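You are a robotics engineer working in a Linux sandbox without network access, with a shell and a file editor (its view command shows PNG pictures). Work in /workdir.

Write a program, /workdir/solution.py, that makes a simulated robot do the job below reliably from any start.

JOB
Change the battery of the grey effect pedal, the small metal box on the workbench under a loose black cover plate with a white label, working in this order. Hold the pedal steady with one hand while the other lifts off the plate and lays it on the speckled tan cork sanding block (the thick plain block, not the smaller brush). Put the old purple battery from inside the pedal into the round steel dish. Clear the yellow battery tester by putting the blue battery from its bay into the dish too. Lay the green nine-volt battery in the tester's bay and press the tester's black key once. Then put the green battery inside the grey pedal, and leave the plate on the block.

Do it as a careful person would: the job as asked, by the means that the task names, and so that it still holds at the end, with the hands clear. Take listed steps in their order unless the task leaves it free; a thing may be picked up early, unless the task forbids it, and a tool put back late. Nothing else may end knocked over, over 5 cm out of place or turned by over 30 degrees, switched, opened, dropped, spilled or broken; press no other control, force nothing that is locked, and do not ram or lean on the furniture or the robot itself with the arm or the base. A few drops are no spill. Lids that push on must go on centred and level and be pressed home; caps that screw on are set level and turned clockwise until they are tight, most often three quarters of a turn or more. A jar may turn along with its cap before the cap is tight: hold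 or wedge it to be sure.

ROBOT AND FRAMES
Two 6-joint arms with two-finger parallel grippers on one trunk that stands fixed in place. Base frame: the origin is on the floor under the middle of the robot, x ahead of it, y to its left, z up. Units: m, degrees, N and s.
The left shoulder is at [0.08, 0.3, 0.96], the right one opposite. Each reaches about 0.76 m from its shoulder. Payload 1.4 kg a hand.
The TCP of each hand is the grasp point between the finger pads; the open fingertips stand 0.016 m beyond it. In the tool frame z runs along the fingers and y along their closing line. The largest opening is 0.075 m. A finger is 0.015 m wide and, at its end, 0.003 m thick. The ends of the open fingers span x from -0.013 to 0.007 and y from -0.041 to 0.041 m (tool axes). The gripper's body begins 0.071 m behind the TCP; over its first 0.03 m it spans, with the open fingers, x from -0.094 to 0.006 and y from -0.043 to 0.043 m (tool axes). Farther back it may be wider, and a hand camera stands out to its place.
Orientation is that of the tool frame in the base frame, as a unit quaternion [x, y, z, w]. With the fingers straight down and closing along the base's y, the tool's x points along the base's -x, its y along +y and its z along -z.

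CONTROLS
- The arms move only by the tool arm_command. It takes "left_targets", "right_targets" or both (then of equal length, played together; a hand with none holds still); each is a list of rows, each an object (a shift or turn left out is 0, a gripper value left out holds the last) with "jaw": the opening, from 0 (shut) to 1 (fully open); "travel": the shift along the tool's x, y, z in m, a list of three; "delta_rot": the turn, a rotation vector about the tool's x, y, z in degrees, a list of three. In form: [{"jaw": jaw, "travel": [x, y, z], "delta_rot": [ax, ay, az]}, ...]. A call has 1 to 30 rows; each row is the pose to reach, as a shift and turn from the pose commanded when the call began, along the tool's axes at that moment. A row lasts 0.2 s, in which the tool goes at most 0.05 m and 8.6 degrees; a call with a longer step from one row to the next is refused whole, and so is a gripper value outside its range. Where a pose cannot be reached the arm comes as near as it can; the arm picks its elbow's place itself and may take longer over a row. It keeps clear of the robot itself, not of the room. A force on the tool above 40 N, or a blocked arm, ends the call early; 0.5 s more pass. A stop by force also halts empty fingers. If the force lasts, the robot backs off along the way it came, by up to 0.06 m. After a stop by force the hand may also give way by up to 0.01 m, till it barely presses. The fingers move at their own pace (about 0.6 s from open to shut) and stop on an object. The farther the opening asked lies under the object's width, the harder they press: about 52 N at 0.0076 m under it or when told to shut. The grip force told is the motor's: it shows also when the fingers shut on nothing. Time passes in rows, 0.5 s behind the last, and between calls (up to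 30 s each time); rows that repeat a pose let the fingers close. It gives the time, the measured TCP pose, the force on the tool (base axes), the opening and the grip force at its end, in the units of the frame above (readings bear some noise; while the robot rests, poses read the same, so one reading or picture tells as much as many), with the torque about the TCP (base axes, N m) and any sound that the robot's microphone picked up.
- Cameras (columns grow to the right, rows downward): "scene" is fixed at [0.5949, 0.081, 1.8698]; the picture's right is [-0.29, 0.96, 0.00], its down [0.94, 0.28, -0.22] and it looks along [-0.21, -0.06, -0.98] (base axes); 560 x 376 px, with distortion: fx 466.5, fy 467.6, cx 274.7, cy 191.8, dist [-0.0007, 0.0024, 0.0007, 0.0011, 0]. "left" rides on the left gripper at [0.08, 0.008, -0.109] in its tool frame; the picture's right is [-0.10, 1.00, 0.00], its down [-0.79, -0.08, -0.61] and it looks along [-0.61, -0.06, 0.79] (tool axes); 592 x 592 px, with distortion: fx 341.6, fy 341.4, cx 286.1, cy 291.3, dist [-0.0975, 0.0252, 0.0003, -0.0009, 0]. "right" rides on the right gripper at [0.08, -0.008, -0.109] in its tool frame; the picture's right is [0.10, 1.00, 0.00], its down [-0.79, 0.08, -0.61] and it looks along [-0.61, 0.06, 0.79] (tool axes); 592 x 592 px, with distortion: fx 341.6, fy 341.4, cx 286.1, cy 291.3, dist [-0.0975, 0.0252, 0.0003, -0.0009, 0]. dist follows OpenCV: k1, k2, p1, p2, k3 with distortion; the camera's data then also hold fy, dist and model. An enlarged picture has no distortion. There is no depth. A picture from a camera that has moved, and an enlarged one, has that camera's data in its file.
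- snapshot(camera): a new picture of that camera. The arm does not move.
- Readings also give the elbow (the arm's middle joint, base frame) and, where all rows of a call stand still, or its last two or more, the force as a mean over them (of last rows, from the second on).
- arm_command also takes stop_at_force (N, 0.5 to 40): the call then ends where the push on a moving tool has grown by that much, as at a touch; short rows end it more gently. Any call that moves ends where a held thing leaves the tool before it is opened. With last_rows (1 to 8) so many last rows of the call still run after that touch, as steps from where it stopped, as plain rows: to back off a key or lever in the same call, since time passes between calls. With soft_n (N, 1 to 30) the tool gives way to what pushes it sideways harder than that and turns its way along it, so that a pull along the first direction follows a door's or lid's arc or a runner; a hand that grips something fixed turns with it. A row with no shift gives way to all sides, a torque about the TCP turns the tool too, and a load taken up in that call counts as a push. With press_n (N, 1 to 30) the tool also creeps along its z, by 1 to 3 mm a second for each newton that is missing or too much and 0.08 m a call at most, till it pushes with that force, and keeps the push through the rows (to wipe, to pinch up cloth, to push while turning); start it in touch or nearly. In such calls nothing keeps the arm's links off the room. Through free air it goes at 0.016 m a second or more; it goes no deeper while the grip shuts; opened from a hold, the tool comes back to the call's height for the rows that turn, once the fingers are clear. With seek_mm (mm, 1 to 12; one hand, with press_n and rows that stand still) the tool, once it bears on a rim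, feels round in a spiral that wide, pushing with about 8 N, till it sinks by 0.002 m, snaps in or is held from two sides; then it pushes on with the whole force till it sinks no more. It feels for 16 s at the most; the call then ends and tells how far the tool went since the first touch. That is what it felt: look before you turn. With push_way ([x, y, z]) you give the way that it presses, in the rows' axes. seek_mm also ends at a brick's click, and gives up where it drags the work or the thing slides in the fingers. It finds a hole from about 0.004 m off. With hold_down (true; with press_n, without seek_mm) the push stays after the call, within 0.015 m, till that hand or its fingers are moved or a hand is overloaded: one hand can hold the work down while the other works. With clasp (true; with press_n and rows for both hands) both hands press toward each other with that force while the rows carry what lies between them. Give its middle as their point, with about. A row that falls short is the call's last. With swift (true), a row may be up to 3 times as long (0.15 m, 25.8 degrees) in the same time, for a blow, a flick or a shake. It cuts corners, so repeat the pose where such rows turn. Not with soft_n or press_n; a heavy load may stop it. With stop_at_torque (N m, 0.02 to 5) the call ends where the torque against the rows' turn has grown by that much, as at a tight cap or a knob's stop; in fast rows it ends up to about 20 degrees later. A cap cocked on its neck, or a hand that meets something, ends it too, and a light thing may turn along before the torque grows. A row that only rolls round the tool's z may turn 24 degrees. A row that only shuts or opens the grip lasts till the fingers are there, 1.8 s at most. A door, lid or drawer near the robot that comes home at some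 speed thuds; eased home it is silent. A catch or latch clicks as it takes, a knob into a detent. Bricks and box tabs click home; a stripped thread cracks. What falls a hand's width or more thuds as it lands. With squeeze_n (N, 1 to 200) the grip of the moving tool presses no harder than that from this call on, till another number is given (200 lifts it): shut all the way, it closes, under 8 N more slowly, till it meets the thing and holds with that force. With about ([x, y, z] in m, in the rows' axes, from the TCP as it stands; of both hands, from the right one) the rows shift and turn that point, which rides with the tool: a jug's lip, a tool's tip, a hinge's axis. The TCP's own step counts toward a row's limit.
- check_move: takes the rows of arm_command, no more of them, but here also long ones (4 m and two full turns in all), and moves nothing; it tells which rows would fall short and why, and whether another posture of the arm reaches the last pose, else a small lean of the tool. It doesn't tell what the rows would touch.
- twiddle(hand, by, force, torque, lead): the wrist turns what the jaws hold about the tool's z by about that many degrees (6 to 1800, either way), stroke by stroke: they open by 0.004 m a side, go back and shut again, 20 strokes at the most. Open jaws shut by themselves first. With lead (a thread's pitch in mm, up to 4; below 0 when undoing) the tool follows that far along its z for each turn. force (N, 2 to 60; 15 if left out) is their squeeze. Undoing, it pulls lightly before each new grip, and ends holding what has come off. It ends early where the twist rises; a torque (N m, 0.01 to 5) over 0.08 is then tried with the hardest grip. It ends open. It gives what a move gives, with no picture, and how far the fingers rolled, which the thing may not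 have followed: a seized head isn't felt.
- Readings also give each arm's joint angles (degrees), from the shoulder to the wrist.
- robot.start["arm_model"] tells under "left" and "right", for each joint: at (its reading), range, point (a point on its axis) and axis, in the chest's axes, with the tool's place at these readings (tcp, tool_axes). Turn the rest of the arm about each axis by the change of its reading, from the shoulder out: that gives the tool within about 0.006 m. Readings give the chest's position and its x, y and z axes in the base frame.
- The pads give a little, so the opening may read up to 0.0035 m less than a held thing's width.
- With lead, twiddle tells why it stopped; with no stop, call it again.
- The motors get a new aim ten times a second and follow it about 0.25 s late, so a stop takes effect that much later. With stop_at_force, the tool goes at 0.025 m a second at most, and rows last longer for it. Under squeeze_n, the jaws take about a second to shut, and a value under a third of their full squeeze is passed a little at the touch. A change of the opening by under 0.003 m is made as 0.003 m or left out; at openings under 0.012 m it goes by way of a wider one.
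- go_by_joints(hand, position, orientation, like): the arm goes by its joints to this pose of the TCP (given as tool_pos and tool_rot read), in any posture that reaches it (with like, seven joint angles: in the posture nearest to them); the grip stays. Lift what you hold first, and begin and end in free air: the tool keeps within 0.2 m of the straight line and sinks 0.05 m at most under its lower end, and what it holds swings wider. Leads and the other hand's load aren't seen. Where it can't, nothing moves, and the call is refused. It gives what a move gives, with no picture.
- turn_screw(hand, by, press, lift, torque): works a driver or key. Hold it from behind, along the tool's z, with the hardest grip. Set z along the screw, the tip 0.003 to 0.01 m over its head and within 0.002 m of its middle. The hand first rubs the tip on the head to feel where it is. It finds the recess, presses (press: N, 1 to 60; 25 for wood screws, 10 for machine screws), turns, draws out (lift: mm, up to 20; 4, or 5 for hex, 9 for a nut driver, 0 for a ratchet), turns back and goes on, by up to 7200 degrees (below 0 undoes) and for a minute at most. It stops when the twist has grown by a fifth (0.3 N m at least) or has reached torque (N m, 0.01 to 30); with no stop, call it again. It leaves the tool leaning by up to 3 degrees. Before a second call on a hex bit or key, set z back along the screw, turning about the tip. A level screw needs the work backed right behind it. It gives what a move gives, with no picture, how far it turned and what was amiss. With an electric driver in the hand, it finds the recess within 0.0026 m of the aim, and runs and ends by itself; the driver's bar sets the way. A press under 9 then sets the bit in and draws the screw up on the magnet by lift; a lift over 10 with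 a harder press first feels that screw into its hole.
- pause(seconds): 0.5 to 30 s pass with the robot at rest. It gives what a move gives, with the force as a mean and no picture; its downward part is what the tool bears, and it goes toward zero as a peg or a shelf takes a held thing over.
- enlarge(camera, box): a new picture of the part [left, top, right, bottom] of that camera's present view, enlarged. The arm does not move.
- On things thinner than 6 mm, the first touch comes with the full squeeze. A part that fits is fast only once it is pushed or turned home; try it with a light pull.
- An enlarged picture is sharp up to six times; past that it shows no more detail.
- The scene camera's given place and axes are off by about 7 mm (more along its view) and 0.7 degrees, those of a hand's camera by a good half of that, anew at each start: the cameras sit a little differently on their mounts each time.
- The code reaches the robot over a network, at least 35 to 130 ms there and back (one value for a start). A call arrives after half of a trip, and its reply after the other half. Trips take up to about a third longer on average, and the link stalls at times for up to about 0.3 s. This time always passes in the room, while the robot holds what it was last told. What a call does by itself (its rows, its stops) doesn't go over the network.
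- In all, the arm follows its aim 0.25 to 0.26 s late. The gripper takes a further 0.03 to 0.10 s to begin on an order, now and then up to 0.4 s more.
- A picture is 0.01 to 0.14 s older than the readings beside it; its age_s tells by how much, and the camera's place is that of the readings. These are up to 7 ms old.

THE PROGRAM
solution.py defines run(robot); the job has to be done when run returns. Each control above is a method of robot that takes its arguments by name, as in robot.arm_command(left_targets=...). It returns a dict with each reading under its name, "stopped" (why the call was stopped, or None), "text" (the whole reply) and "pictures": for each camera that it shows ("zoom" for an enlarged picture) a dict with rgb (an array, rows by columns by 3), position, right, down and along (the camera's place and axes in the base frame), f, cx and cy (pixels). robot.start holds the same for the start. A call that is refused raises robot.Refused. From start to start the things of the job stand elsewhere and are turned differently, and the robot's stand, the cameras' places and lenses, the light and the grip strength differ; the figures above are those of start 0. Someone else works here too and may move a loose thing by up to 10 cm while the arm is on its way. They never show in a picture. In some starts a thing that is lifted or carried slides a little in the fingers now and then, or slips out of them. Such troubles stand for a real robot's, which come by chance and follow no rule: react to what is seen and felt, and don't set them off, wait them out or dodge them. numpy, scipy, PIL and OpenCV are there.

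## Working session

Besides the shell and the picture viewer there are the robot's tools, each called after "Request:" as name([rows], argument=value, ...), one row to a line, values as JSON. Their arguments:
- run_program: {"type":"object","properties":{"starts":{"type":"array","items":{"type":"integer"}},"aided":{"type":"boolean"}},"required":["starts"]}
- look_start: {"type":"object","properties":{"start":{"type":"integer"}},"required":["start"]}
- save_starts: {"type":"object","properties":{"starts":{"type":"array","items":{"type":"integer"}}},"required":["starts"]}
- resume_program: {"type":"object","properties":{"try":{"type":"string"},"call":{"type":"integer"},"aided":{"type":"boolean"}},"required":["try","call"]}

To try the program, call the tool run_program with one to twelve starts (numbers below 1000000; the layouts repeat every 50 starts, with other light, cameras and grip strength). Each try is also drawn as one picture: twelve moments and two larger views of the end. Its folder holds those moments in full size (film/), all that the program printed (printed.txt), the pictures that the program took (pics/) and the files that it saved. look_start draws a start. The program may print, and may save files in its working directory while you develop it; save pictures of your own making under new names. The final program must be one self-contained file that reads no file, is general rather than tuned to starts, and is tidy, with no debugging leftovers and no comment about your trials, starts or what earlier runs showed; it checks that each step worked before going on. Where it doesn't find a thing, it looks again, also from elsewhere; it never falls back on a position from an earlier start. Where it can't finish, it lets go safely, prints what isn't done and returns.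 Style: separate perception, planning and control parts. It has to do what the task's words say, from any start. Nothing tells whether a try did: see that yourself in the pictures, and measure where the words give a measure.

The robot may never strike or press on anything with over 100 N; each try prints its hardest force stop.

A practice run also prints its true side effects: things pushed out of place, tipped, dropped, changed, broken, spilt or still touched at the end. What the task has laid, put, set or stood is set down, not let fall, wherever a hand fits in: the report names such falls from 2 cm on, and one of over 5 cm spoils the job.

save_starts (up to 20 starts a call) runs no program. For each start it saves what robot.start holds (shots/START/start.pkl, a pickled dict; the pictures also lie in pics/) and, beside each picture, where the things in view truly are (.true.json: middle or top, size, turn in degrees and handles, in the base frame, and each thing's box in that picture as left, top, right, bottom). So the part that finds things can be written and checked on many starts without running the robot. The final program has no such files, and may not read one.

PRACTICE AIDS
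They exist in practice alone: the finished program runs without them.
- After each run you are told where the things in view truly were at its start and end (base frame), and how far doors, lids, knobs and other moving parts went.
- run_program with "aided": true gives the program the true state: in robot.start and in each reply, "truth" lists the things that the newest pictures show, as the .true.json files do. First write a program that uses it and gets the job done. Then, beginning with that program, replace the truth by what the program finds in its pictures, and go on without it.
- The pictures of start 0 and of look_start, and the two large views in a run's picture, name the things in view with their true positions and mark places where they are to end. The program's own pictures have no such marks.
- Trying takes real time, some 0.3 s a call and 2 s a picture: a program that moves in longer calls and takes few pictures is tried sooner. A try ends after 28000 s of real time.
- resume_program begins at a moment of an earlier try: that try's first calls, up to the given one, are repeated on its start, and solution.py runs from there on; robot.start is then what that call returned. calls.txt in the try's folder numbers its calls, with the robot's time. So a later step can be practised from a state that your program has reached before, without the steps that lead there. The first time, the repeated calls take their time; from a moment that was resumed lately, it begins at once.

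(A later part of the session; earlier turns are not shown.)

View /workdir/view/a.png

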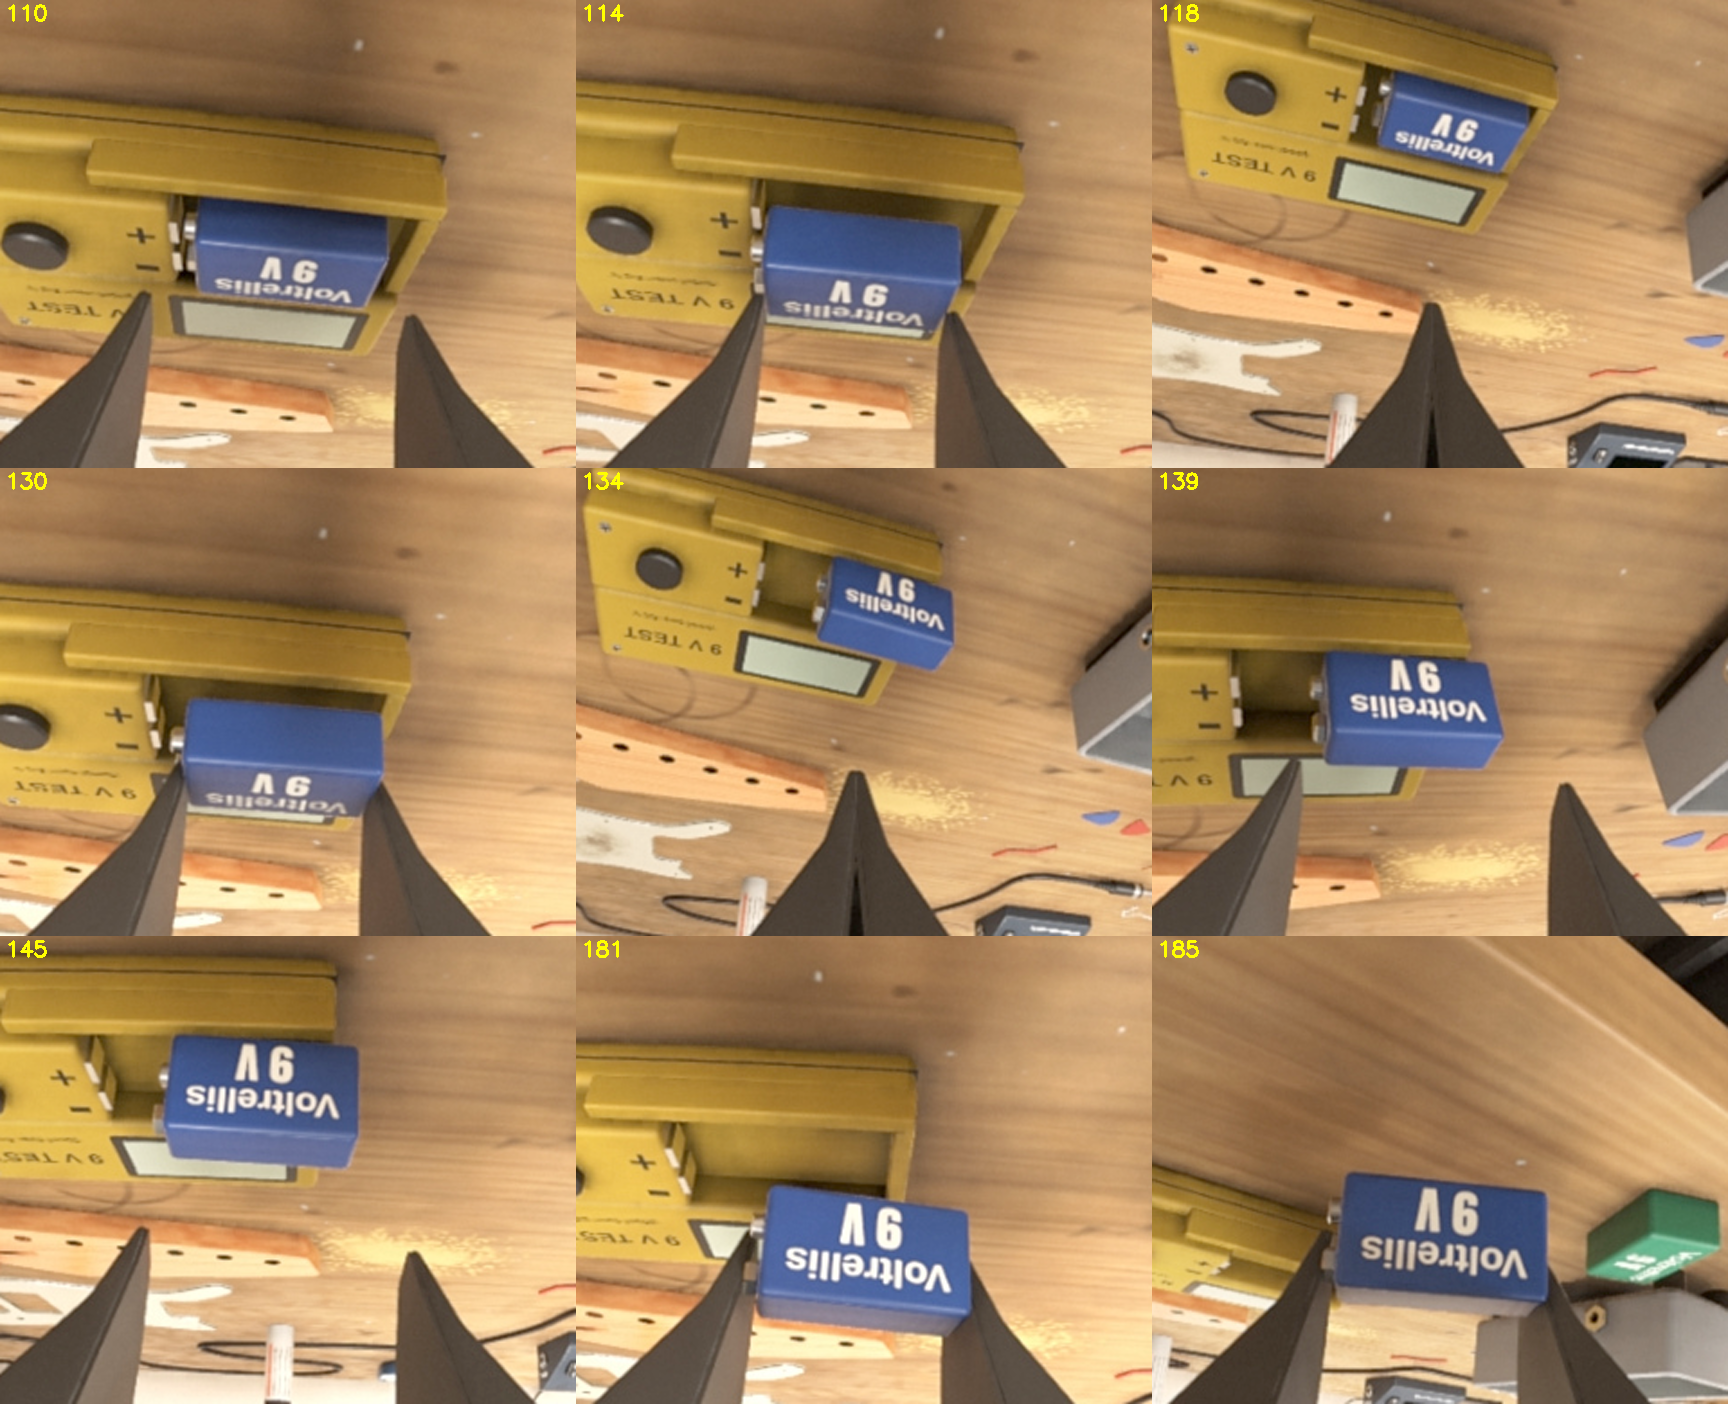

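```bash
cd /workdir; wc -l src/*.py; cat dev/build.sh; cat src/10_geometry.py src/20_shapes.py
```

```text
   104 src/10_geometry.py
   237 src/20_shapes.py
   328 src/30_vision.py
    75 src/32_search.py
   218 src/34_scene.py
   115 src/40_arm_model.py
   129 src/41_goals.py
   266 src/42_grasps.py
    94 src/60_drive.py
   197 src/62_hand.py
   148 src/64_lookout.py
   256 src/70_job.py
  2167 total
#!/bin/bash
# build.sh [extra files]: concatenates src (and extras) into solution.py, and src alone into dev/sol.py
cd /workdir
cat src/*.py > dev/sol.py
cat src/*.py "$@" > solution.py
import collections
import functools
import heapq
import itertools
import math

import cv2
import numpy as np
from scipy.spatial.transform import Rotation

# ======================================================================================
# Geometry
# ======================================================================================

MM = 0.001
BENCH = 0.88
OPENING = 0.075
X, Y, Z = np.eye(3)
FINGERS_DOWN = np.diag([-1.0, 1.0, -1.0])


def turn(axis, degrees):
    return Rotation.from_rotvec(np.asarray(axis, float) * math.radians(degrees)).as_matrix()


def rotvec(matrix):
    return Rotation.from_matrix(matrix).as_rotvec()


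def unit(v):
    return v / np.maximum(np.linalg.norm(v, axis=-1, keepdims=True), 1e-12)


def ramp(values, low, high):
    return np.clip((values - low) / (high - low), 0, 1)


def wrap(degrees, period=360.0):
    return (degrees + period / 2) % period - period / 2


def lean(yaw, pitch, roll=0.0):
    """Tool axes: fingers down, rolled sideways, swung ahead by pitch, all turned by yaw."""
    return turn(Z, yaw) @ turn(Y, -pitch) @ turn(X, roll) @ FINGERS_DOWN


class Pose:
    """A rigid placement, or an array of them; `a @ b` chains two and `a(points)` maps points."""

    def __init__(self, p=(0.0, 0.0, 0.0), R=np.eye(3)):
        self.p, self.R = np.array(p, float), np.array(R, float)

    @staticmethod
    def stack(poses):
        return Pose(np.reshape([pose.p for pose in poses], (-1, 3)),
                    np.reshape([pose.R for pose in poses], (-1, 3, 3)))

    def __getitem__(self, index):
        return Pose(self.p[index], self.R[index])

    def __matmul__(self, other):
        return Pose(self.p + (self.R @ other.p[..., None])[..., 0], self.R @ other.R)

    def __call__(self, points):
        return np.asarray(points, float) @ self.R.T + self.p

    def inverse(self):
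        return Pose(-self.R.T @ self.p, self.R.T)

    def local(self, points):
        return (np.asarray(points, float) - self.p) @ self.R

    def shifted(self, by):
        return Pose(self.p + by, self.R)

    def raised(self, by):
        return self.shifted(Z * by)

    def nudged(self, twist):
        """Shifted by twist[:3] and turned about its own origin by twist[3:] (base axes)."""
        return Pose(self.p + twist[:3], Rotation.from_rotvec(twist[3:]).as_matrix() @ self.R)

    def twist_to(self, other):
        return np.r_[other.p - self.p, rotvec(other.R @ self.R.T)]

    def toward(self, other, share):
        return self.nudged(self.twist_to(other) * share)

    def gap(self, other):
        """Distance and angle (degrees) to another pose."""
        twist = self.twist_to(other)
        return np.linalg.norm(twist[:3]), math.degrees(np.linalg.norm(twist[3:]))

    @property
    def yaw(self):
        return math.degrees(math.atan2(self.R[1, 0], self.R[0, 0]))


def spread(shift, degrees, lift=None, tilt=None):
    """Covariance of a twist; height and tilt may have spreads of their own."""
    lift, tilt = shift if lift is None else lift, degrees if tilt is None else tilt
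    return np.diag(np.r_[shift, shift, lift, np.radians([tilt, tilt, degrees])] ** 2 + 1e-14)


# ======================================================================================
# Shapes of the things and of the hand (mm, about each thing's middle)
# ======================================================================================

def _chroma(weights):
    return lambda rgb: 3 * (rgb @ np.float32(weights)) / (rgb.sum(-1) + 45)


def _light(rgb):
    return rgb.mean(-1) / (0.35 * rgb.mean() + 35)


# Picture channels, each scaled so that a clear edge is a step of about 1.
CHANNELS = {
    "light": _light,
    "cork": lambda rgb: cv2.morphologyEx(_light(rgb), cv2.MORPH_CLOSE,
                                         cv2.getStructuringElement(cv2.MORPH_ELLIPSE, (7, 7))),
    "backdrop": lambda rgb: (2 * rgb[..., 0] - rgb[..., 2]) / (0.7 * rgb.mean() + 70),
    "warm": _chroma([2.0, 0.0, -2.0]),
    "yellow": _chroma([0.0, 2.0, -2.0]),
    "green": _chroma([-1.0, 1.3, -0.3]),
    "blue": _chroma([-0.7, -0.3, 1.0]),
    "purple": _chroma([0.4, -1.8, 1.4]),
}
CHANNEL_NAMES = list(CHANNELS)

# The bench's wood (red, green, blue), and each battery's range of hue and least saturation.
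WOOD = np.array([1.25, 1.0, 0.71])
TINTS = {"green": (128, 190, 0.10), "blue": (205, 237, 0.22), "purple": (243, 320, 0.15)}


def tint(rgb, colour):
    """How much each pixel has of a battery's colour, from 0 to 1."""
    hue, saturation, value = np.moveaxis(cv2.cvtColor(rgb, cv2.COLOR_RGB2HSV), -1, 0)
    low, high, least = TINTS[colour]
    return (ramp(saturation * value / (value + 12), 0.6 * least, 1.4 * least)
            * ramp(hue, low - 5, low + 5) * ramp(hue, high + 5, high - 5))


# The floor of the tester's bay, the top of its key, and the floor of the pedal's compartment.
BAY, KEY, COMPARTMENT = np.array([(-26, -18, 1), (35, -18.2, 18), (29, 0, -8)]) * MM


def within(xs, ys):
    return lambda x, y: (x >= xs[0]) & (x <= xs[1]) & (y >= ys[0]) & (y <= ys[1])


def around(half_x, half_y):
    return within((-half_x, half_x), (-half_y, half_y))


def disc(radius):
    return lambda x, y: np.hypot(x, y) <= radius


class Shape:
    """What a thing looks like (edges, patches on its top) and the room that it takes (boxes)."""

    STEP = 3.0

    def __init__(self, period=180, colour=None):
        """`period`: the turn (degrees) after which the top view is about the same again."""
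        self.period, self.colour = period, colour
        self.twins = [Pose()] + [Pose(X * -3 * MM * bool(colour), turn(Z, 180))] * (period == 180)
        self.rows, self.patches, self.boxes = [], [], []
        self.middles = self.halves = self.extent = self.foot = self.balls = None

    def edge(self, a, b, face, side, channel, sign, radius=None):
        a, b = np.array(a, float), np.array(b, float)
        count = max(1, round(np.linalg.norm(b - a) / self.STEP))
        for share in (np.arange(count) + 0.5) / count:
            self.rows.append(np.r_[(a + (b - a) * share) * MM, unit(b - a), face, side,
                                   -1.0 if radius is None else radius * MM,
                                   CHANNEL_NAMES.index(channel), sign])
        return self

    def line(self, a, b, z, channel, sign):
        """A level line; the channel changes by `sign` from its left to its right."""
        side = unit(np.array([b[1] - a[1], a[0] - b[0], 0.0]))
        return self.edge((*a, z), (*b, z), Z, side, channel, sign)

    def rectangle(self, xs, ys, z, channel, sign, corner=1.0):
        """A level rectangle; the channel changes by `sign` from inside to outside."""
        corners = np.array([(xs[0], ys[0]), (xs[1], ys[0]), (xs[1], ys[1]), (xs[0], ys[1])], float)
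        for a, b in zip(corners, np.roll(corners, -1, 0)):
            self.line(a + unit(b - a) * corner, b - unit(b - a) * corner, z, channel, sign)
        return self

    def circle(self, x, y, z, radius, channel, sign):
        count = int(np.clip(2 * np.pi * radius / self.STEP, 10, 90))
        angles = np.linspace(0, 2 * np.pi, count + 1)
        ring = np.c_[x + radius * np.cos(angles), y + radius * np.sin(angles)]
        for a, b in zip(ring, ring[1:]):
            self.line(a, b, z, channel, sign)
        return self

    def outline(self, xs, ys, zs, radius, channel, sign, corner=None):
        """The silhouette of a box with rounded edges (`corner`: radius of the upright ones)."""
        limits, axes = np.array([xs, ys, zs], float), np.eye(3)
        corner = radius if corner is None else corner
        for k in range(3):
            i, j = (k + 1) % 3, (k + 2) % 3
            r, trim = (corner, radius) if k == 2 else (radius, corner)
            for si, sj in itertools.product((-1, 1), repeat=2):
                a = np.zeros(3)
                a[i], a[j] = limits[i, int(si > 0)] - si * r, limits[j, int(sj > 0)] - sj * r
                self.edge(a + axes[k] * (limits[k, 0] + trim), a + axes[k] * (limits[k, 1] - trim),
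                           axes[i] * si, axes[j] * sj, channel, sign, r)
        return self

    def patch(self, look, weight, area, hole=None):
        """Part of the top view that has (weight > 0) or lacks a look; areas test x, y."""
        self.patches.append((look, weight, area, hole or (lambda x, y: x != x)))
        return self

    def box(self, xs, ys, zs):
        self.boxes.append(np.array([xs, ys, zs], float).T * MM)
        return self

    def done(self):
        self.rows = np.array(self.rows)
        boxes = np.array(self.boxes).reshape(-1, 2, 3)
        self.middles, self.halves = boxes.mean(1), (boxes[:, 1] - boxes[:, 0]) / 2
        self.extent, self.foot = np.abs(boxes).max((0, 1), initial=0), -boxes[..., 2].min(initial=0)
        grid = np.array(list(itertools.product(np.linspace(-1, 1, 9), np.linspace(-1, 1, 5), (-1, 1))))
        self.balls = np.c_[grid * self.extent, np.zeros(len(grid))]
        return self

    def distance(self, points):
        """Signed distance of points (in the thing's frame) from its solid parts."""
        over = np.abs(points[:, None] - self.middles) - self.halves
        return (np.linalg.norm(np.maximum(over, 0), axis=2) + np.minimum(over.max(2), 0)).min(1)

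    def blocks(self, eye, points, swell):
        """Which of the sight lines from eye to points pass through the solid parts, swollen."""
        ray = (points - eye)[:, None]
        ray = np.where(np.abs(ray) < 1e-9, 1e-9, ray)
        core = np.maximum(self.halves + swell, 0.2 * MM)
        a, b = (self.middles - core - eye) / ray, (self.middles + core - eye) / ray
        enter, leave = np.minimum(a, b).max(2), np.maximum(a, b).min(2)
        return ((enter < leave) & (enter > 0) & (enter < 1)).any(1)


class DishShape(Shape):
    RIM, FLOOR, TOP, BOTTOM, WALL = 75.0, 62.0, 21.0, -7.5, 5.0

    def distance(self, points):
        flat, half = np.c_[np.hypot(points[:, 0], points[:, 1]), points[:, 2]] / MM, self.WALL / 2
        section = np.array([(0, self.BOTTOM - half), (self.FLOOR + half, self.BOTTOM - half),
                            (self.RIM - half, self.TOP - half)])
        nearest = []
        for a, way in zip(section, np.diff(section, axis=0)):
            share = np.clip((flat - a) @ way / (way @ way), 0, 1)
            nearest.append(np.linalg.norm(flat - a - share[:, None] * way, axis=1))
        return (np.min(nearest, 0) - half) * MM

    def blocks(self, eye, points, swell):
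        heights = np.linspace(self.BOTTOM + 1, self.TOP - 1, 12) * MM
        share = (heights - eye[2]) / np.minimum(points[:, 2:] - eye[2], -1e-6)
        reach = np.linalg.norm(eye[:2] + share[..., None] * (points - eye)[:, None, :2], axis=2)
        inside = reach < np.linspace(self.FLOOR + 1.5, self.RIM - 3, 12) * MM
        return (inside & (share < 1)).any(1) & (~inside & (share < 1)).any(1)


def plate_shape():
    shape = Shape().rectangle((-35, 35), (-15.7, 15.7), 2.8, "light", -1)
    for s in (1, -1):
        shape.line((-50 * s, -34.8 * s), (50 * s, -34.8 * s), 1.8, "light", 1)
        shape.line((58.8 * s, -25.5 * s), (58.8 * s, 25.5 * s), 1.8, "light", 1)
    for sx, sy in itertools.product((1, -1), repeat=2):
        shape.circle(54.8 * sx, 30.8 * sy, 1.5, 1.6, "light", 1)
    shape.patch("dark", 0.7, around(56, 32), around(38, 19)).patch("dark", -0.5, around(33, 13))
    shape.patch("pale", 0.3, around(33, 13)).patch("dark", -0.3, around(70, 46), around(62, 38))
    return shape.box((-60, 60), (-36, 36), (-1.5, 1.5)).done()


def pedal_shape():
    shape = Shape().outline((-61, 61), (-37, 37), (-11, 24), 0.8, "warm", 1, corner=5)
    shape.rectangle((-58, 58), (-34, 34), 24, "light", 1, corner=4)
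    for s in (1, -1):
        shape.box(sorted((58 * s, 61 * s)), (-37, 37), (-11, 24))
        shape.box((-61, 61), sorted((34 * s, 37 * s)), (-11, 24))
    shape.patch("wood", -1, around(59, 35)).patch("wood", 1, around(78, 54), around(66, 42))
    shape.box((-32, -16), (-43, -37), (-10, 6))
    return shape.box((-61, 61), (-37, 37), (-11, -8)).box((-55, 55), (-31, 31), (-24, -11)).done()


def tester_shape():
    shape = Shape(360).rectangle((-48.5, 1.5), (8.6, 30.6), 13.6, "light", -1)
    shape.rectangle((-51.8, 4.8), (6.1, 33), 13.4, "yellow", 1, corner=2)
    shape.circle(35, -18.2, 17, 7.8, "yellow", 1)
    shape.outline((-59.6, 60.1), (-40.3, 39.7), (-11, 13), 2.5, "yellow", -1)
    # Along the bay and the key the case is lower than its overall box.
    shape.rows = [r for r in shape.rows if r[12] < 0 or r[1] > 0 or r[2] < 0]
    shape.patch("yellow", 1, around(58, 38), within((-56, 6), (-36, 34)))
    shape.patch("yellow", -0.5, within((-50, 3), (7, 32)))
    shape.patch("yellow", -0.7, around(72, 52), around(63, 43))
    shape.box((-60, 60), (-40, 40), (-13, 1)).box((-60, 60), (-1, 40), (1, 13))
    shape.box((1, 60), (-35, -1), (1, 13)).box((27, 43), (-26, -10), (13, 18))
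    return shape.box((-60, 18), (-40, -35), (1, 9)).box((-60, -55), (-35, -1), (1, 9)).done()


def block_shape():
    shape = Shape().rectangle((-54.5, 54.5), (-30.5, 30.5), 14, "cork", -1, corner=4)
    shape.patch("speckled", 1, around(52, 28)).patch("speckled", -1, around(70, 46), around(59, 35))
    return shape.box((-55, 55), (-31, 31), (-15, 15)).done()


def dish_shape():
    shape = DishShape(1).circle(0, 0, DishShape.TOP, DishShape.RIM + 0.5, "warm", 1)
    shape.patch("pale", 1, disc(72)).patch("pale", -1, disc(92), disc(78))
    return shape.box((-75, 75), (-75, 75), (-21, 21)).done()


def battery_shape(colour):
    """The terminals are at the +x end, the print on the +z face."""
    shape = Shape(colour=colour).outline((-24, 21), (-13, 13), (-8.5, 8.5), 2.0, colour, -1)
    shape.patch(colour, 1.3, within((-23, 20), (-12, 12)))
    shape.patch(colour, -1.3, within((-34, 31), (-23, 23)), within((-26, 23), (-15, 15)))
    return shape.box((-24, 24), (-13, 13), (-8.5, 8.5)).done()


def fingers_shape(opening):
    """The outlines of both fingertips as the hand's camera sees them, in the tool frame."""
    shape = Shape()
    shape.STEP = 1.2
    for s in (1, -1):
        def at(x, y, z):
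            return x, s * (opening / MM / 2 + y), z
        for a, b, side in ((at(6.5, 3.2, 13), at(6.5, 6.8, -12), s * Y),
                           (at(6.0, 0.3, 15.8), at(6.0, 2.5, 15.8), Z),
                           (at(5.0, 0, 16), at(-4, 0, 16), -s * Y),
                           (at(-6, 0, 15), at(-28, 0.5, -9), -s * Y)):
            shape.edge(a, b, X, side, "backdrop", 1)
    return shape.done()
```

```bash
cd /workdir; cat src/30_vision.py src/32_search.py
```

```text
# ======================================================================================
# Perception: pictures, and fitting shapes to them
# ======================================================================================

# How well the pose of a thing is known: from afar, from close by, after a touch, after a fall.
ROUGH, FINE = spread(4 * MM, 4, 0, 0), spread(0.8 * MM, 0.8, 0, 0)
TOUCHED, TUMBLED = spread(3 * MM, 4, 0.3 * MM, 0.3), spread(5 * MM, 10, 4 * MM, 14)


class View:
    """One picture with its lens, and the pose at which its camera is believed to be."""

    def __init__(self, picture, gains=1.0):
        self.rgb = np.float32(picture["rgb"] * gains)
        axes = np.array([picture["right"], picture["down"], picture["along"]]).T
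        self.pose = Pose(picture["position"], Rotation.from_matrix(axes).as_matrix())
        self.focal = np.array([picture["f"], picture.get("fy", picture["f"])])
        self.centre = np.array([picture["cx"], picture["cy"]])
        self.dist = picture.get("dist", np.zeros(5))
        self.size = np.array(self.rgb.shape[1::-1])
        self.covered = np.zeros(self.rgb.shape[:2], bool)
        self._cache = {}

    def project(self, points, pose=None):
        local = (pose or self.pose).local(points)
        depth = np.maximum(local[..., 2], 1e-3)
        x, y = np.clip(local[..., 0] / depth, -1e3, 1e3), np.clip(local[..., 1] / depth, -1e3, 1e3)
        k1, k2, p1, p2, k3 = self.dist
        r = np.minimum(x * x + y * y, 2.5)
        gain = 1 + r * (k1 + r * (k2 + r * k3))
        bent = (x * gain + 2 * p1 * x * y + p2 * (r + 2 * x * x),
                y * gain + 2 * p2 * x * y + p1 * (r + 2 * y * y))
        return np.stack(bent, -1) * self.focal + self.centre

    def shows(self, pixels, border=4):
        inside = ((pixels > border) & (pixels < self.size - 1 - border)).all(-1)
        u, v = np.moveaxis(np.clip(pixels, 0, self.size - 1).astype(int), -1, 0)
        return inside & ~self.covered[v, u]

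    def cover(self, points, radii):
        """Mark the hull of these balls as hidden."""
        depth = self.pose.local(points)[:, 2]
        ahead = depth > 0.02
        if ahead.any():
            ring = np.exp(1j * np.arange(8) * np.pi / 4).view(float).reshape(-1, 2)
            rims = (self.project(points[ahead])[:, None]
                    + ring * (radii[ahead] * self.focal[0] / depth[ahead])[:, None, None])
            hull = cv2.convexHull(np.int32(np.clip(rims, -5000, 5000)).reshape(-1, 2))
            cv2.fillConvexPoly(self.covered.view(np.uint8), hull, 1)

    def balance(self):
        """Take the colour cast out of the picture, going by the bench's wood; gives the gains."""
        bench = np.mgrid[0.36:0.7:0.005, -0.4:0.4:0.005, BENCH:1].reshape(3, -1).T
        pixels = self.project(bench)
        u, v = pixels[self.shows(pixels)].astype(int).T
        ratios = self.rgb[v, u] / np.maximum(self.rgb[v, u, 1:2], 1)
        wood = ratios[(ratios[:, 0] - ratios[:, 2] > 0.15) & (self.rgb[v, u, 1] > 50)]
        gains = np.clip(WOOD / np.median(wood, 0), 0.8, 1.2) ** 0.65 if len(wood) > 200 else 1.0
        self.rgb, self._cache = np.float32(self.rgb * gains), {}
        return gains

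    def channel(self, name):
        if name not in self._cache:
            self._cache[name] = np.float32(CHANNELS[name](cv2.GaussianBlur(self.rgb, (0, 0), 0.7)))
        return self._cache[name]

    def sample(self, image, pixels):
        pixels = np.float32(np.clip(pixels, -1e4, 1e4))
        return cv2.remap(image, pixels[..., 0], pixels[..., 1], cv2.INTER_LINEAR,
                         borderMode=cv2.BORDER_REPLICATE)

    def response(self, channel, sector, shrink):
        """How much of an edge faces the way of `sector` (of 16), in a shrunk picture."""
        key = (channel, sector, shrink)
        if key not in self._cache:
            if (channel, shrink) not in self._cache:
                small = cv2.resize(self.channel(channel), None, fx=1 / shrink, fy=1 / shrink,
                                   interpolation=cv2.INTER_AREA)
                self._cache[channel, shrink] = [cv2.Sobel(small, cv2.CV_32F, *d) / 4
                                                for d in ((1, 0), (0, 1))]
            gx, gy = self._cache[channel, shrink]
            c, s = math.cos(sector * np.pi / 8), math.sin(sector * np.pi / 8)
            edge = np.clip((gx * c + gy * s - np.abs(gy * c - gx * s) - 0.04) / 0.45, 0, 1)
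            edge = cv2.GaussianBlur(cv2.dilate(edge, np.ones((2, 2)), anchor=(0, 0)), (0, 0), 0.8)
            self._cache[key] = edge
        return self._cache[key]


class Thing:
    """A shape with the pose at which it is believed to be (None while that is unknown)."""

    def __init__(self, name, shape, pose=None):
        self.name, self.shape, self.pose = name, shape, pose
        self.doubt, self.held, self.fell = ROUGH, False, False

    @property
    def measured(self):
        return self.pose is not None and self.doubt[0, 0] < (2 * MM) ** 2

    def at(self, pose):
        return Thing(self.name, self.shape, pose)


def in_sight(view, camera, points, owner, others):
    """Which of the points on a thing are in the picture, hidden neither by it nor by others."""
    keep = view.shows(view.project(points, camera)) & (camera.local(points)[:, 2] > 0.03)
    ends = points + unit(camera.p - points) * 2.5 * MM
    for thing in (owner, *others):
        if keep.any():
            keep[keep] = ~thing.shape.blocks(thing.pose.local(camera.p), thing.pose.local(ends[keep]),
                                             -1.2 * MM if thing is owner else 0.5 * MM)
    return keep


class Edges:
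    """The edge samples of a thing that a camera should see."""

    def __init__(self, view, camera, thing, others=()):
        rows, pose = thing.shape.rows, thing.pose
        points = pose(rows[:, 0:3])
        tangent, face, side = (rows[:, k:k + 3] @ pose.R.T for k in (3, 6, 9))
        sight = unit(camera.p - points)
        facing, siding = (face * sight).sum(1), (side * sight).sum(1)
        rounded = rows[:, 12] >= 0
        outward = unit(np.cross(tangent, sight))
        outward *= np.sign((outward * (face + side)).sum(1))[:, None]
        points += outward * np.maximum(rows[:, 12:13], 0)
        side = np.where(rounded[:, None], outward, side)
        keep = np.where(rounded, facing * siding < 0, facing > 0.12)
        self.possible = max(1, keep.sum())
        keep[keep] = in_sight(view, camera, points[keep], thing, others)
        self.points, self.pixels = points[keep], view.project(points[keep], camera)
        self.along = unit(view.project(self.points + tangent[keep] * 1e-4, camera) - self.pixels)
        across = view.project(self.points + side[keep] * 1e-4, camera) - self.pixels
        self.normal = self.along[:, ::-1] * [1, -1]
        self.normal *= (np.sign((self.normal * across).sum(1)) * rows[keep, 14])[:, None]
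        self.channels = rows[keep, 13].astype(int)

    def __len__(self):
        return len(self.points)

    def match(self, view, reach):
        """Offset along each normal to the likeliest edge in the picture, and its strength."""
        steps = np.arange(-math.ceil(reach) - 2.0, math.ceil(reach) + 2.5, 0.5)
        line = self.pixels[:, None] + steps[:, None] * self.normal[:, None]
        profile = np.zeros(line.shape[:2])
        for index in np.unique(self.channels):
            mine, image = self.channels == index, view.channel(CHANNEL_NAMES[index])
            profile[mine] = np.mean([view.sample(image, line[mine] + k * self.along[mine, None])
                                     for k in (-1.5, 0.0, 1.5)], 0)
        rise = profile[:, 4:] - profile[:, :-4]
        left, mid, right, steps = rise[:, :-2], rise[:, 1:-1], rise[:, 2:], steps[3:-3]
        worth = np.sqrt(np.maximum(mid, 0)) * np.exp(-0.5 * (steps / reach) ** 2)
        best = np.argmax(worth * ((mid >= left) & (mid > right)), 1)
        a, b, c = (v[np.arange(len(best)), best] for v in (left, mid, right))
        peak = (b >= a) & (b > c)
        offset = steps[best] + 0.25 * (c - a) / np.maximum(2 * b - a - c, 1e-6) * peak
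        return offset, np.clip((b - 0.04) / 0.16, 0, 1) * peak


class Fit:
    """Joint fit of a camera's pose and of things' poses to the edges in one picture.

    `subjects` pairs each thing with the covariance of its pose; `others` only hide edges.
    """

    def __init__(self, view, camera_spread, subjects, others=(), camera=None):
        self.view, self.others = view, list(others)
        self.priors = [camera or view.pose] + [thing.pose for thing, _ in subjects]
        self.spreads = [camera_spread] + [cov for _, cov in subjects]
        self.things = [thing for thing, _ in subjects]
        self.poses = list(self.priors)
        self.matched, self.seen, self.shown, self.cost = {}, {}, {}, 0.0
        self.information = self._prior()[0]

    @property
    def camera(self):
        return self.poses[0]

    def _index(self, thing):
        return 1 + [subject.name for subject in self.things].index(thing.name)

    def pose_of(self, thing):
        return self.poses[self._index(thing)]

    def covariance(self, thing=None):
        """What doubt is left about a thing's pose, or about the camera's."""
        k = 0 if thing is None else 6 * self._index(thing)
        return np.linalg.inv(self.information)[k:k + 6, k:k + 6]

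    def _placed(self):
        return [thing.at(pose) for thing, pose in zip(self.things, self.poses[1:])]

    def _beside(self, thing):
        return [other for other in self._placed() + self.others if other.name != thing.name]

    def edges(self):
        return [Edges(self.view, self.camera, thing, self._beside(thing)) for thing in self._placed()]

    def colouring(self, thing):
        """The share of a battery's visible faces that have its colour."""
        grid = np.mgrid[-1:1:13j, -1:1:7j, -1:1:5j].reshape(3, -1).T
        normals = np.where(np.abs(grid) == 1, grid, 0)
        pose, face = self.pose_of(thing), np.abs(normals).sum(1) == 1
        points = pose(grid[face] * (thing.shape.extent - X * 1.5 * MM) - X * 1.5 * MM)
        facing = np.maximum((normals[face] @ pose.R.T * unit(self.camera.p - points)).sum(1), 0)
        facing *= in_sight(self.view, self.camera, points, thing.at(pose), self._beside(thing))
        colours = self.view.sample(self.view.rgb, self.view.project(points, self.camera)[None])
        return tint(colours, thing.shape.colour)[0] @ facing / max(facing.sum(), 1.0)

    def _slopes(self, points, k):
        """Pixel motion of points on thing k for a twist of the camera and of that thing."""
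        pixels = self.view.project(points, self.camera)
        shift = np.stack([(self.view.project(points + a * 1e-5, self.camera) - pixels) / 1e-5
                          for a in np.eye(3)], -1)
        slopes = np.zeros((len(points), 2, 6 * len(self.poses)))
        for index, sign in ((0, -1), (k + 1, 1)):
            arm = (points - self.poses[index].p)[:, None]
            slopes[..., 6 * index:6 * index + 6] = sign * np.concatenate(
                [shift, np.cross(arm, shift)], -1)
        return slopes

    def _prior(self):
        weight = np.zeros((6 * len(self.poses),) * 2)
        for k, cov in enumerate(self.spreads):
            weight[6 * k:6 * k + 6, 6 * k:6 * k + 6] = np.linalg.inv(cov)
        return weight, np.concatenate([a.twist_to(b) for a, b in zip(self.priors, self.poses)])

    def _step(self, slopes, offsets, weights):
        weight, drift = self._prior()
        self.information = slopes.T @ (slopes * weights[:, None]) + weight
        step = np.linalg.solve(self.information, slopes.T @ (offsets * weights) - weight @ drift)
        self.poses = [pose.nudged(twist) for pose, twist in zip(self.poses, step.reshape(-1, 6))]

    def refine(self, reaches=(7, 5, 4, 3, 2, 1.5, 1.5)):
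        for reach in reaches:
            parts = []
            for k, edges in enumerate(self.edges()):
                if len(edges):
                    offset, strength = edges.match(self.view, reach)
                    slopes = np.einsum("ni,nij->nj", edges.normal, self._slopes(edges.points, k))
                    parts.append((slopes, offset,
                                  strength / (1 + (2 * offset / reach) ** 2) / (0.6 + 0.4 * reach) ** 2))
            if parts:
                self._step(*map(np.concatenate, zip(*parts)))
        for thing, edges in zip(self.things, self.edges()):
            good = 0.0
            if len(edges):
                offset, strength = edges.match(self.view, 2.0)
                slack = 1.0 + 0.35 * MM * self.view.focal[0] / np.linalg.norm(
                    edges.points - self.camera.p, axis=1)
                good = (strength * np.exp(-0.5 * (offset / slack) ** 2)).sum()
            self.matched[thing.name], self.seen[thing.name] = good, len(edges)
            self.shown[thing.name] = len(edges) / edges.possible
        weight, drift = self._prior()
        self.cost = drift @ weight @ drift
        return self

    def quality(self, thing):
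        """The share of the thing's visible edges that the picture bears out."""
        return self.matched[thing.name] / max(self.seen[thing.name], 12)

    def search(self, draws=24, keep=3):
        """Refine from the best of several starts, each slid over the picture to fit."""
        random = np.random.default_rng(0)
        roots = [np.linalg.cholesky(cov) for cov in self.spreads]
        edges = self.edges()
        if not sum(map(len, edges)):
            return self.refine(())
        slopes = np.concatenate([self._slopes(e.points, k) for k, e in enumerate(edges)]).mean(0)
        wander = slopes @ np.linalg.inv(self._prior()[0]) @ slopes.T
        radius = float(np.clip(3 * math.sqrt(np.linalg.eigvalsh(wander)[-1]), 8, 150))
        extent = np.ptp(np.concatenate([e.pixels for e in edges]), axis=0).max()
        shrink = int(np.clip(extent / 45, 1, 4))
        starts = []
        for draw in range(draws):
            self.poses = [prior.nudged(root @ random.normal(size=6) * (draw > 0))
                          for prior, root in zip(self.priors, roots)]
            self._slide(edges, None)
            found = self.edges()
            score, shift = self._best_shift(found, radius, shrink)
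            if score > 0:
                self._slide(found, shift)
                weight, drift = self._prior()
                starts.append((score - 0.3 * drift @ weight @ drift, draw, self.poses))
        results = []
        for poses in [self.priors] + [s[2] for s in sorted(starts, reverse=True)[:keep]]:
            self.poses = poses
            self.refine((2 * shrink + 2, 1.5 * shrink + 1.5, 4, 3, 2))
            merit = sum(self.matched.values()) - 0.25 * sum(self.seen.values()) - 0.5 * self.cost
            results.append((merit, len(results), self.poses))
        self.poses = max(results)[2]
        return self.refine((3, 2, 1.5, 1.5))

    def _slide(self, edges, shift):
        """Move the poses so that the edges land `shift` pixels on (None: where `edges` were)."""
        slopes, offsets = [], []
        for k, e in enumerate(edges):
            if len(e):
                points = e.points if shift is not None else self.poses[k + 1](
                    self.priors[k + 1].local(e.points))
                slopes.append(self._slopes(points, k))
                offsets.append(e.pixels - self.view.project(points, self.camera)
                               + (0 if shift is None else shift))
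        slopes, offsets = np.concatenate(slopes), np.concatenate(offsets)
        if shift is None:
            slopes, offsets = slopes.mean(0), offsets.mean(0)
            cov = np.linalg.inv(self._prior()[0])
            step = cov @ slopes.T @ np.linalg.solve(slopes @ cov @ slopes.T + np.eye(2), offsets)
            self.poses = [p.nudged(t) for p, t in zip(self.poses, step.reshape(-1, 6))]
        else:
            self._step(slopes.reshape(-1, slopes.shape[-1]), offsets.ravel(),
                       np.full(offsets.size, 0.1))

    def _best_shift(self, edges, radius, shrink):
        r = math.ceil(radius / shrink)
        score = np.zeros((2 * r + 1, 2 * r + 1), np.float32)
        for e in edges:
            sectors = np.round(np.arctan2(e.normal[:, 1], e.normal[:, 0]) * 8 / np.pi).astype(int) % 16
            for (u, v), sector, channel in zip((e.pixels // shrink).astype(int), sectors, e.channels):
                patch = self.view.response(CHANNEL_NAMES[channel], sector, shrink)[
                    max(v - r, 0):v + r + 1, max(u - r, 0):u + r + 1]
                top, left = max(r - v, 0), max(r - u, 0)
                score[top:top + patch.shape[0], left:left + patch.shape[1]] += patch
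        v, u = np.unravel_index(score.argmax(), score.shape)
        return float(score[v, u]), np.array([u - r, v - r], float) * shrink


# ======================================================================================
# Perception: finding a thing anywhere on the bench
# ======================================================================================

class Overhead:
    """A picture redrawn as a map of a level plane (rows along x, columns along y)."""

    CORNER, CELLS, CELL = np.array([0.20, -0.48]), (260, 480), 2 * MM

    def __init__(self, view, camera, z):
        fine = np.stack(np.indices(2 * np.array(self.CELLS)), -1) * self.CELL / 2 + self.CORNER
        points = np.concatenate([fine - self.CELL / 4, np.full(fine.shape[:2] + (1,), z)], -1)
        pixels = view.project(points, camera)
        sight = unit(points - camera.p)
        self.valid = view.shows(pixels) & (sight @ camera.R[:, 2] > 0.3) & (sight[..., 2] < -0.2)
        self.rgb, self.z = view.sample(view.rgb, pixels), z
        self._looks = {}

    def _coarse(self, image):
        return cv2.resize(np.float32(image), self.CELLS[::-1], interpolation=cv2.INTER_AREA)

    def look(self, name):
        """How much each cell has of a look, from 0 to 1."""
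        if name not in self._looks:
            self._looks[name] = self._coarse(self._look(name) * self.valid)
        return self._looks[name]

    def _look(self, name):
        if name == "valid":
            return self.valid
        rgb = cv2.GaussianBlur(self.rgb, (0, 0), 1.0)
        if name in TINTS:
            return tint(rgb, name)
        warm, yellow, light = CHANNELS["warm"](rgb), CHANNELS["yellow"](rgb), rgb.mean(-1)
        bench = self.valid & (warm > 0.5)
        if not bench.any():
            return np.zeros_like(light)
        wood_warm, wood_yellow, wood_light = (np.median(v[bench]) for v in (warm, yellow, light))
        tan, light = ramp(warm / wood_warm, 0.45, 0.7), light / wood_light
        if name == "yellow":
            return ramp(yellow - wood_yellow, 0.35, 0.7)
        if name == "wood":
            return tan * ramp(yellow - wood_yellow, 0.7, 0.35)
        if name == "dark":
            return ramp(light, 0.9, 0.65) * (1 - tan)
        if name == "pale":
            return ramp(light, 0.55, 0.85) * (1 - tan)
        blue = cv2.GaussianBlur(self.rgb[..., 1:].mean(-1), (0, 0), 0.8) / wood_light
        bends = [np.abs(cv2.filter2D(blue, -1, np.outer(*k))) for k in itertools.permutations(
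            ([0, 0, 0, 1, 0, 0, 0], [-1, 0, 0, 2, 0, 0, -1]))]
        rough = cv2.medianBlur(np.float32(cv2.blur(np.minimum(*bends), (5, 5))), 5)
        return ramp(rough / np.median(rough[bench]), 1.5, 3.5) * tan * ramp(light, 0.6, 0.9)

    def spots(self, shape, count=4):
        """The places where the shape's patches fit best: (score, x, y, yaw), best first."""
        reach = int(np.linalg.norm(shape.extent[:2]) / self.CELL) + 12
        u, v = np.mgrid[-reach:reach + 1, -reach:reach + 1] * self.CELL / MM
        yaws = np.arange(0, shape.period, 15)
        scores = np.zeros((len(yaws), *self.CELLS), np.float32)
        for score, c, s in zip(scores, np.cos(np.radians(yaws)), np.sin(np.radians(yaws))):
            x, y = c * u + s * v, c * v - s * u
            for look, weight, area, hole in shape.patches:
                mask = np.float32(area(x, y) & ~hole(x, y))
                total, seen = (cv2.filter2D(self.look(name), -1, mask / mask.sum(),
                                            borderType=cv2.BORDER_CONSTANT) for name in (look, "valid"))
                score += weight * total / np.maximum(seen, 0.7 if weight > 0 else 0.2)
        found = []
        for _ in range(count):
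            k, i, j = np.unravel_index(scores.argmax(), scores.shape)
            found.append((float(scores[k, i, j]), *(self.CORNER + self.CELL * np.array([i, j])), yaws[k]))
            near = np.hypot(*(np.indices(self.CELLS).T - (i, j)).T) * self.CELL < shape.extent[0]
            scores[(np.abs(wrap(yaws - yaws[k], shape.period)) <= 45)[:, None, None] & near] = -1
        return found
```

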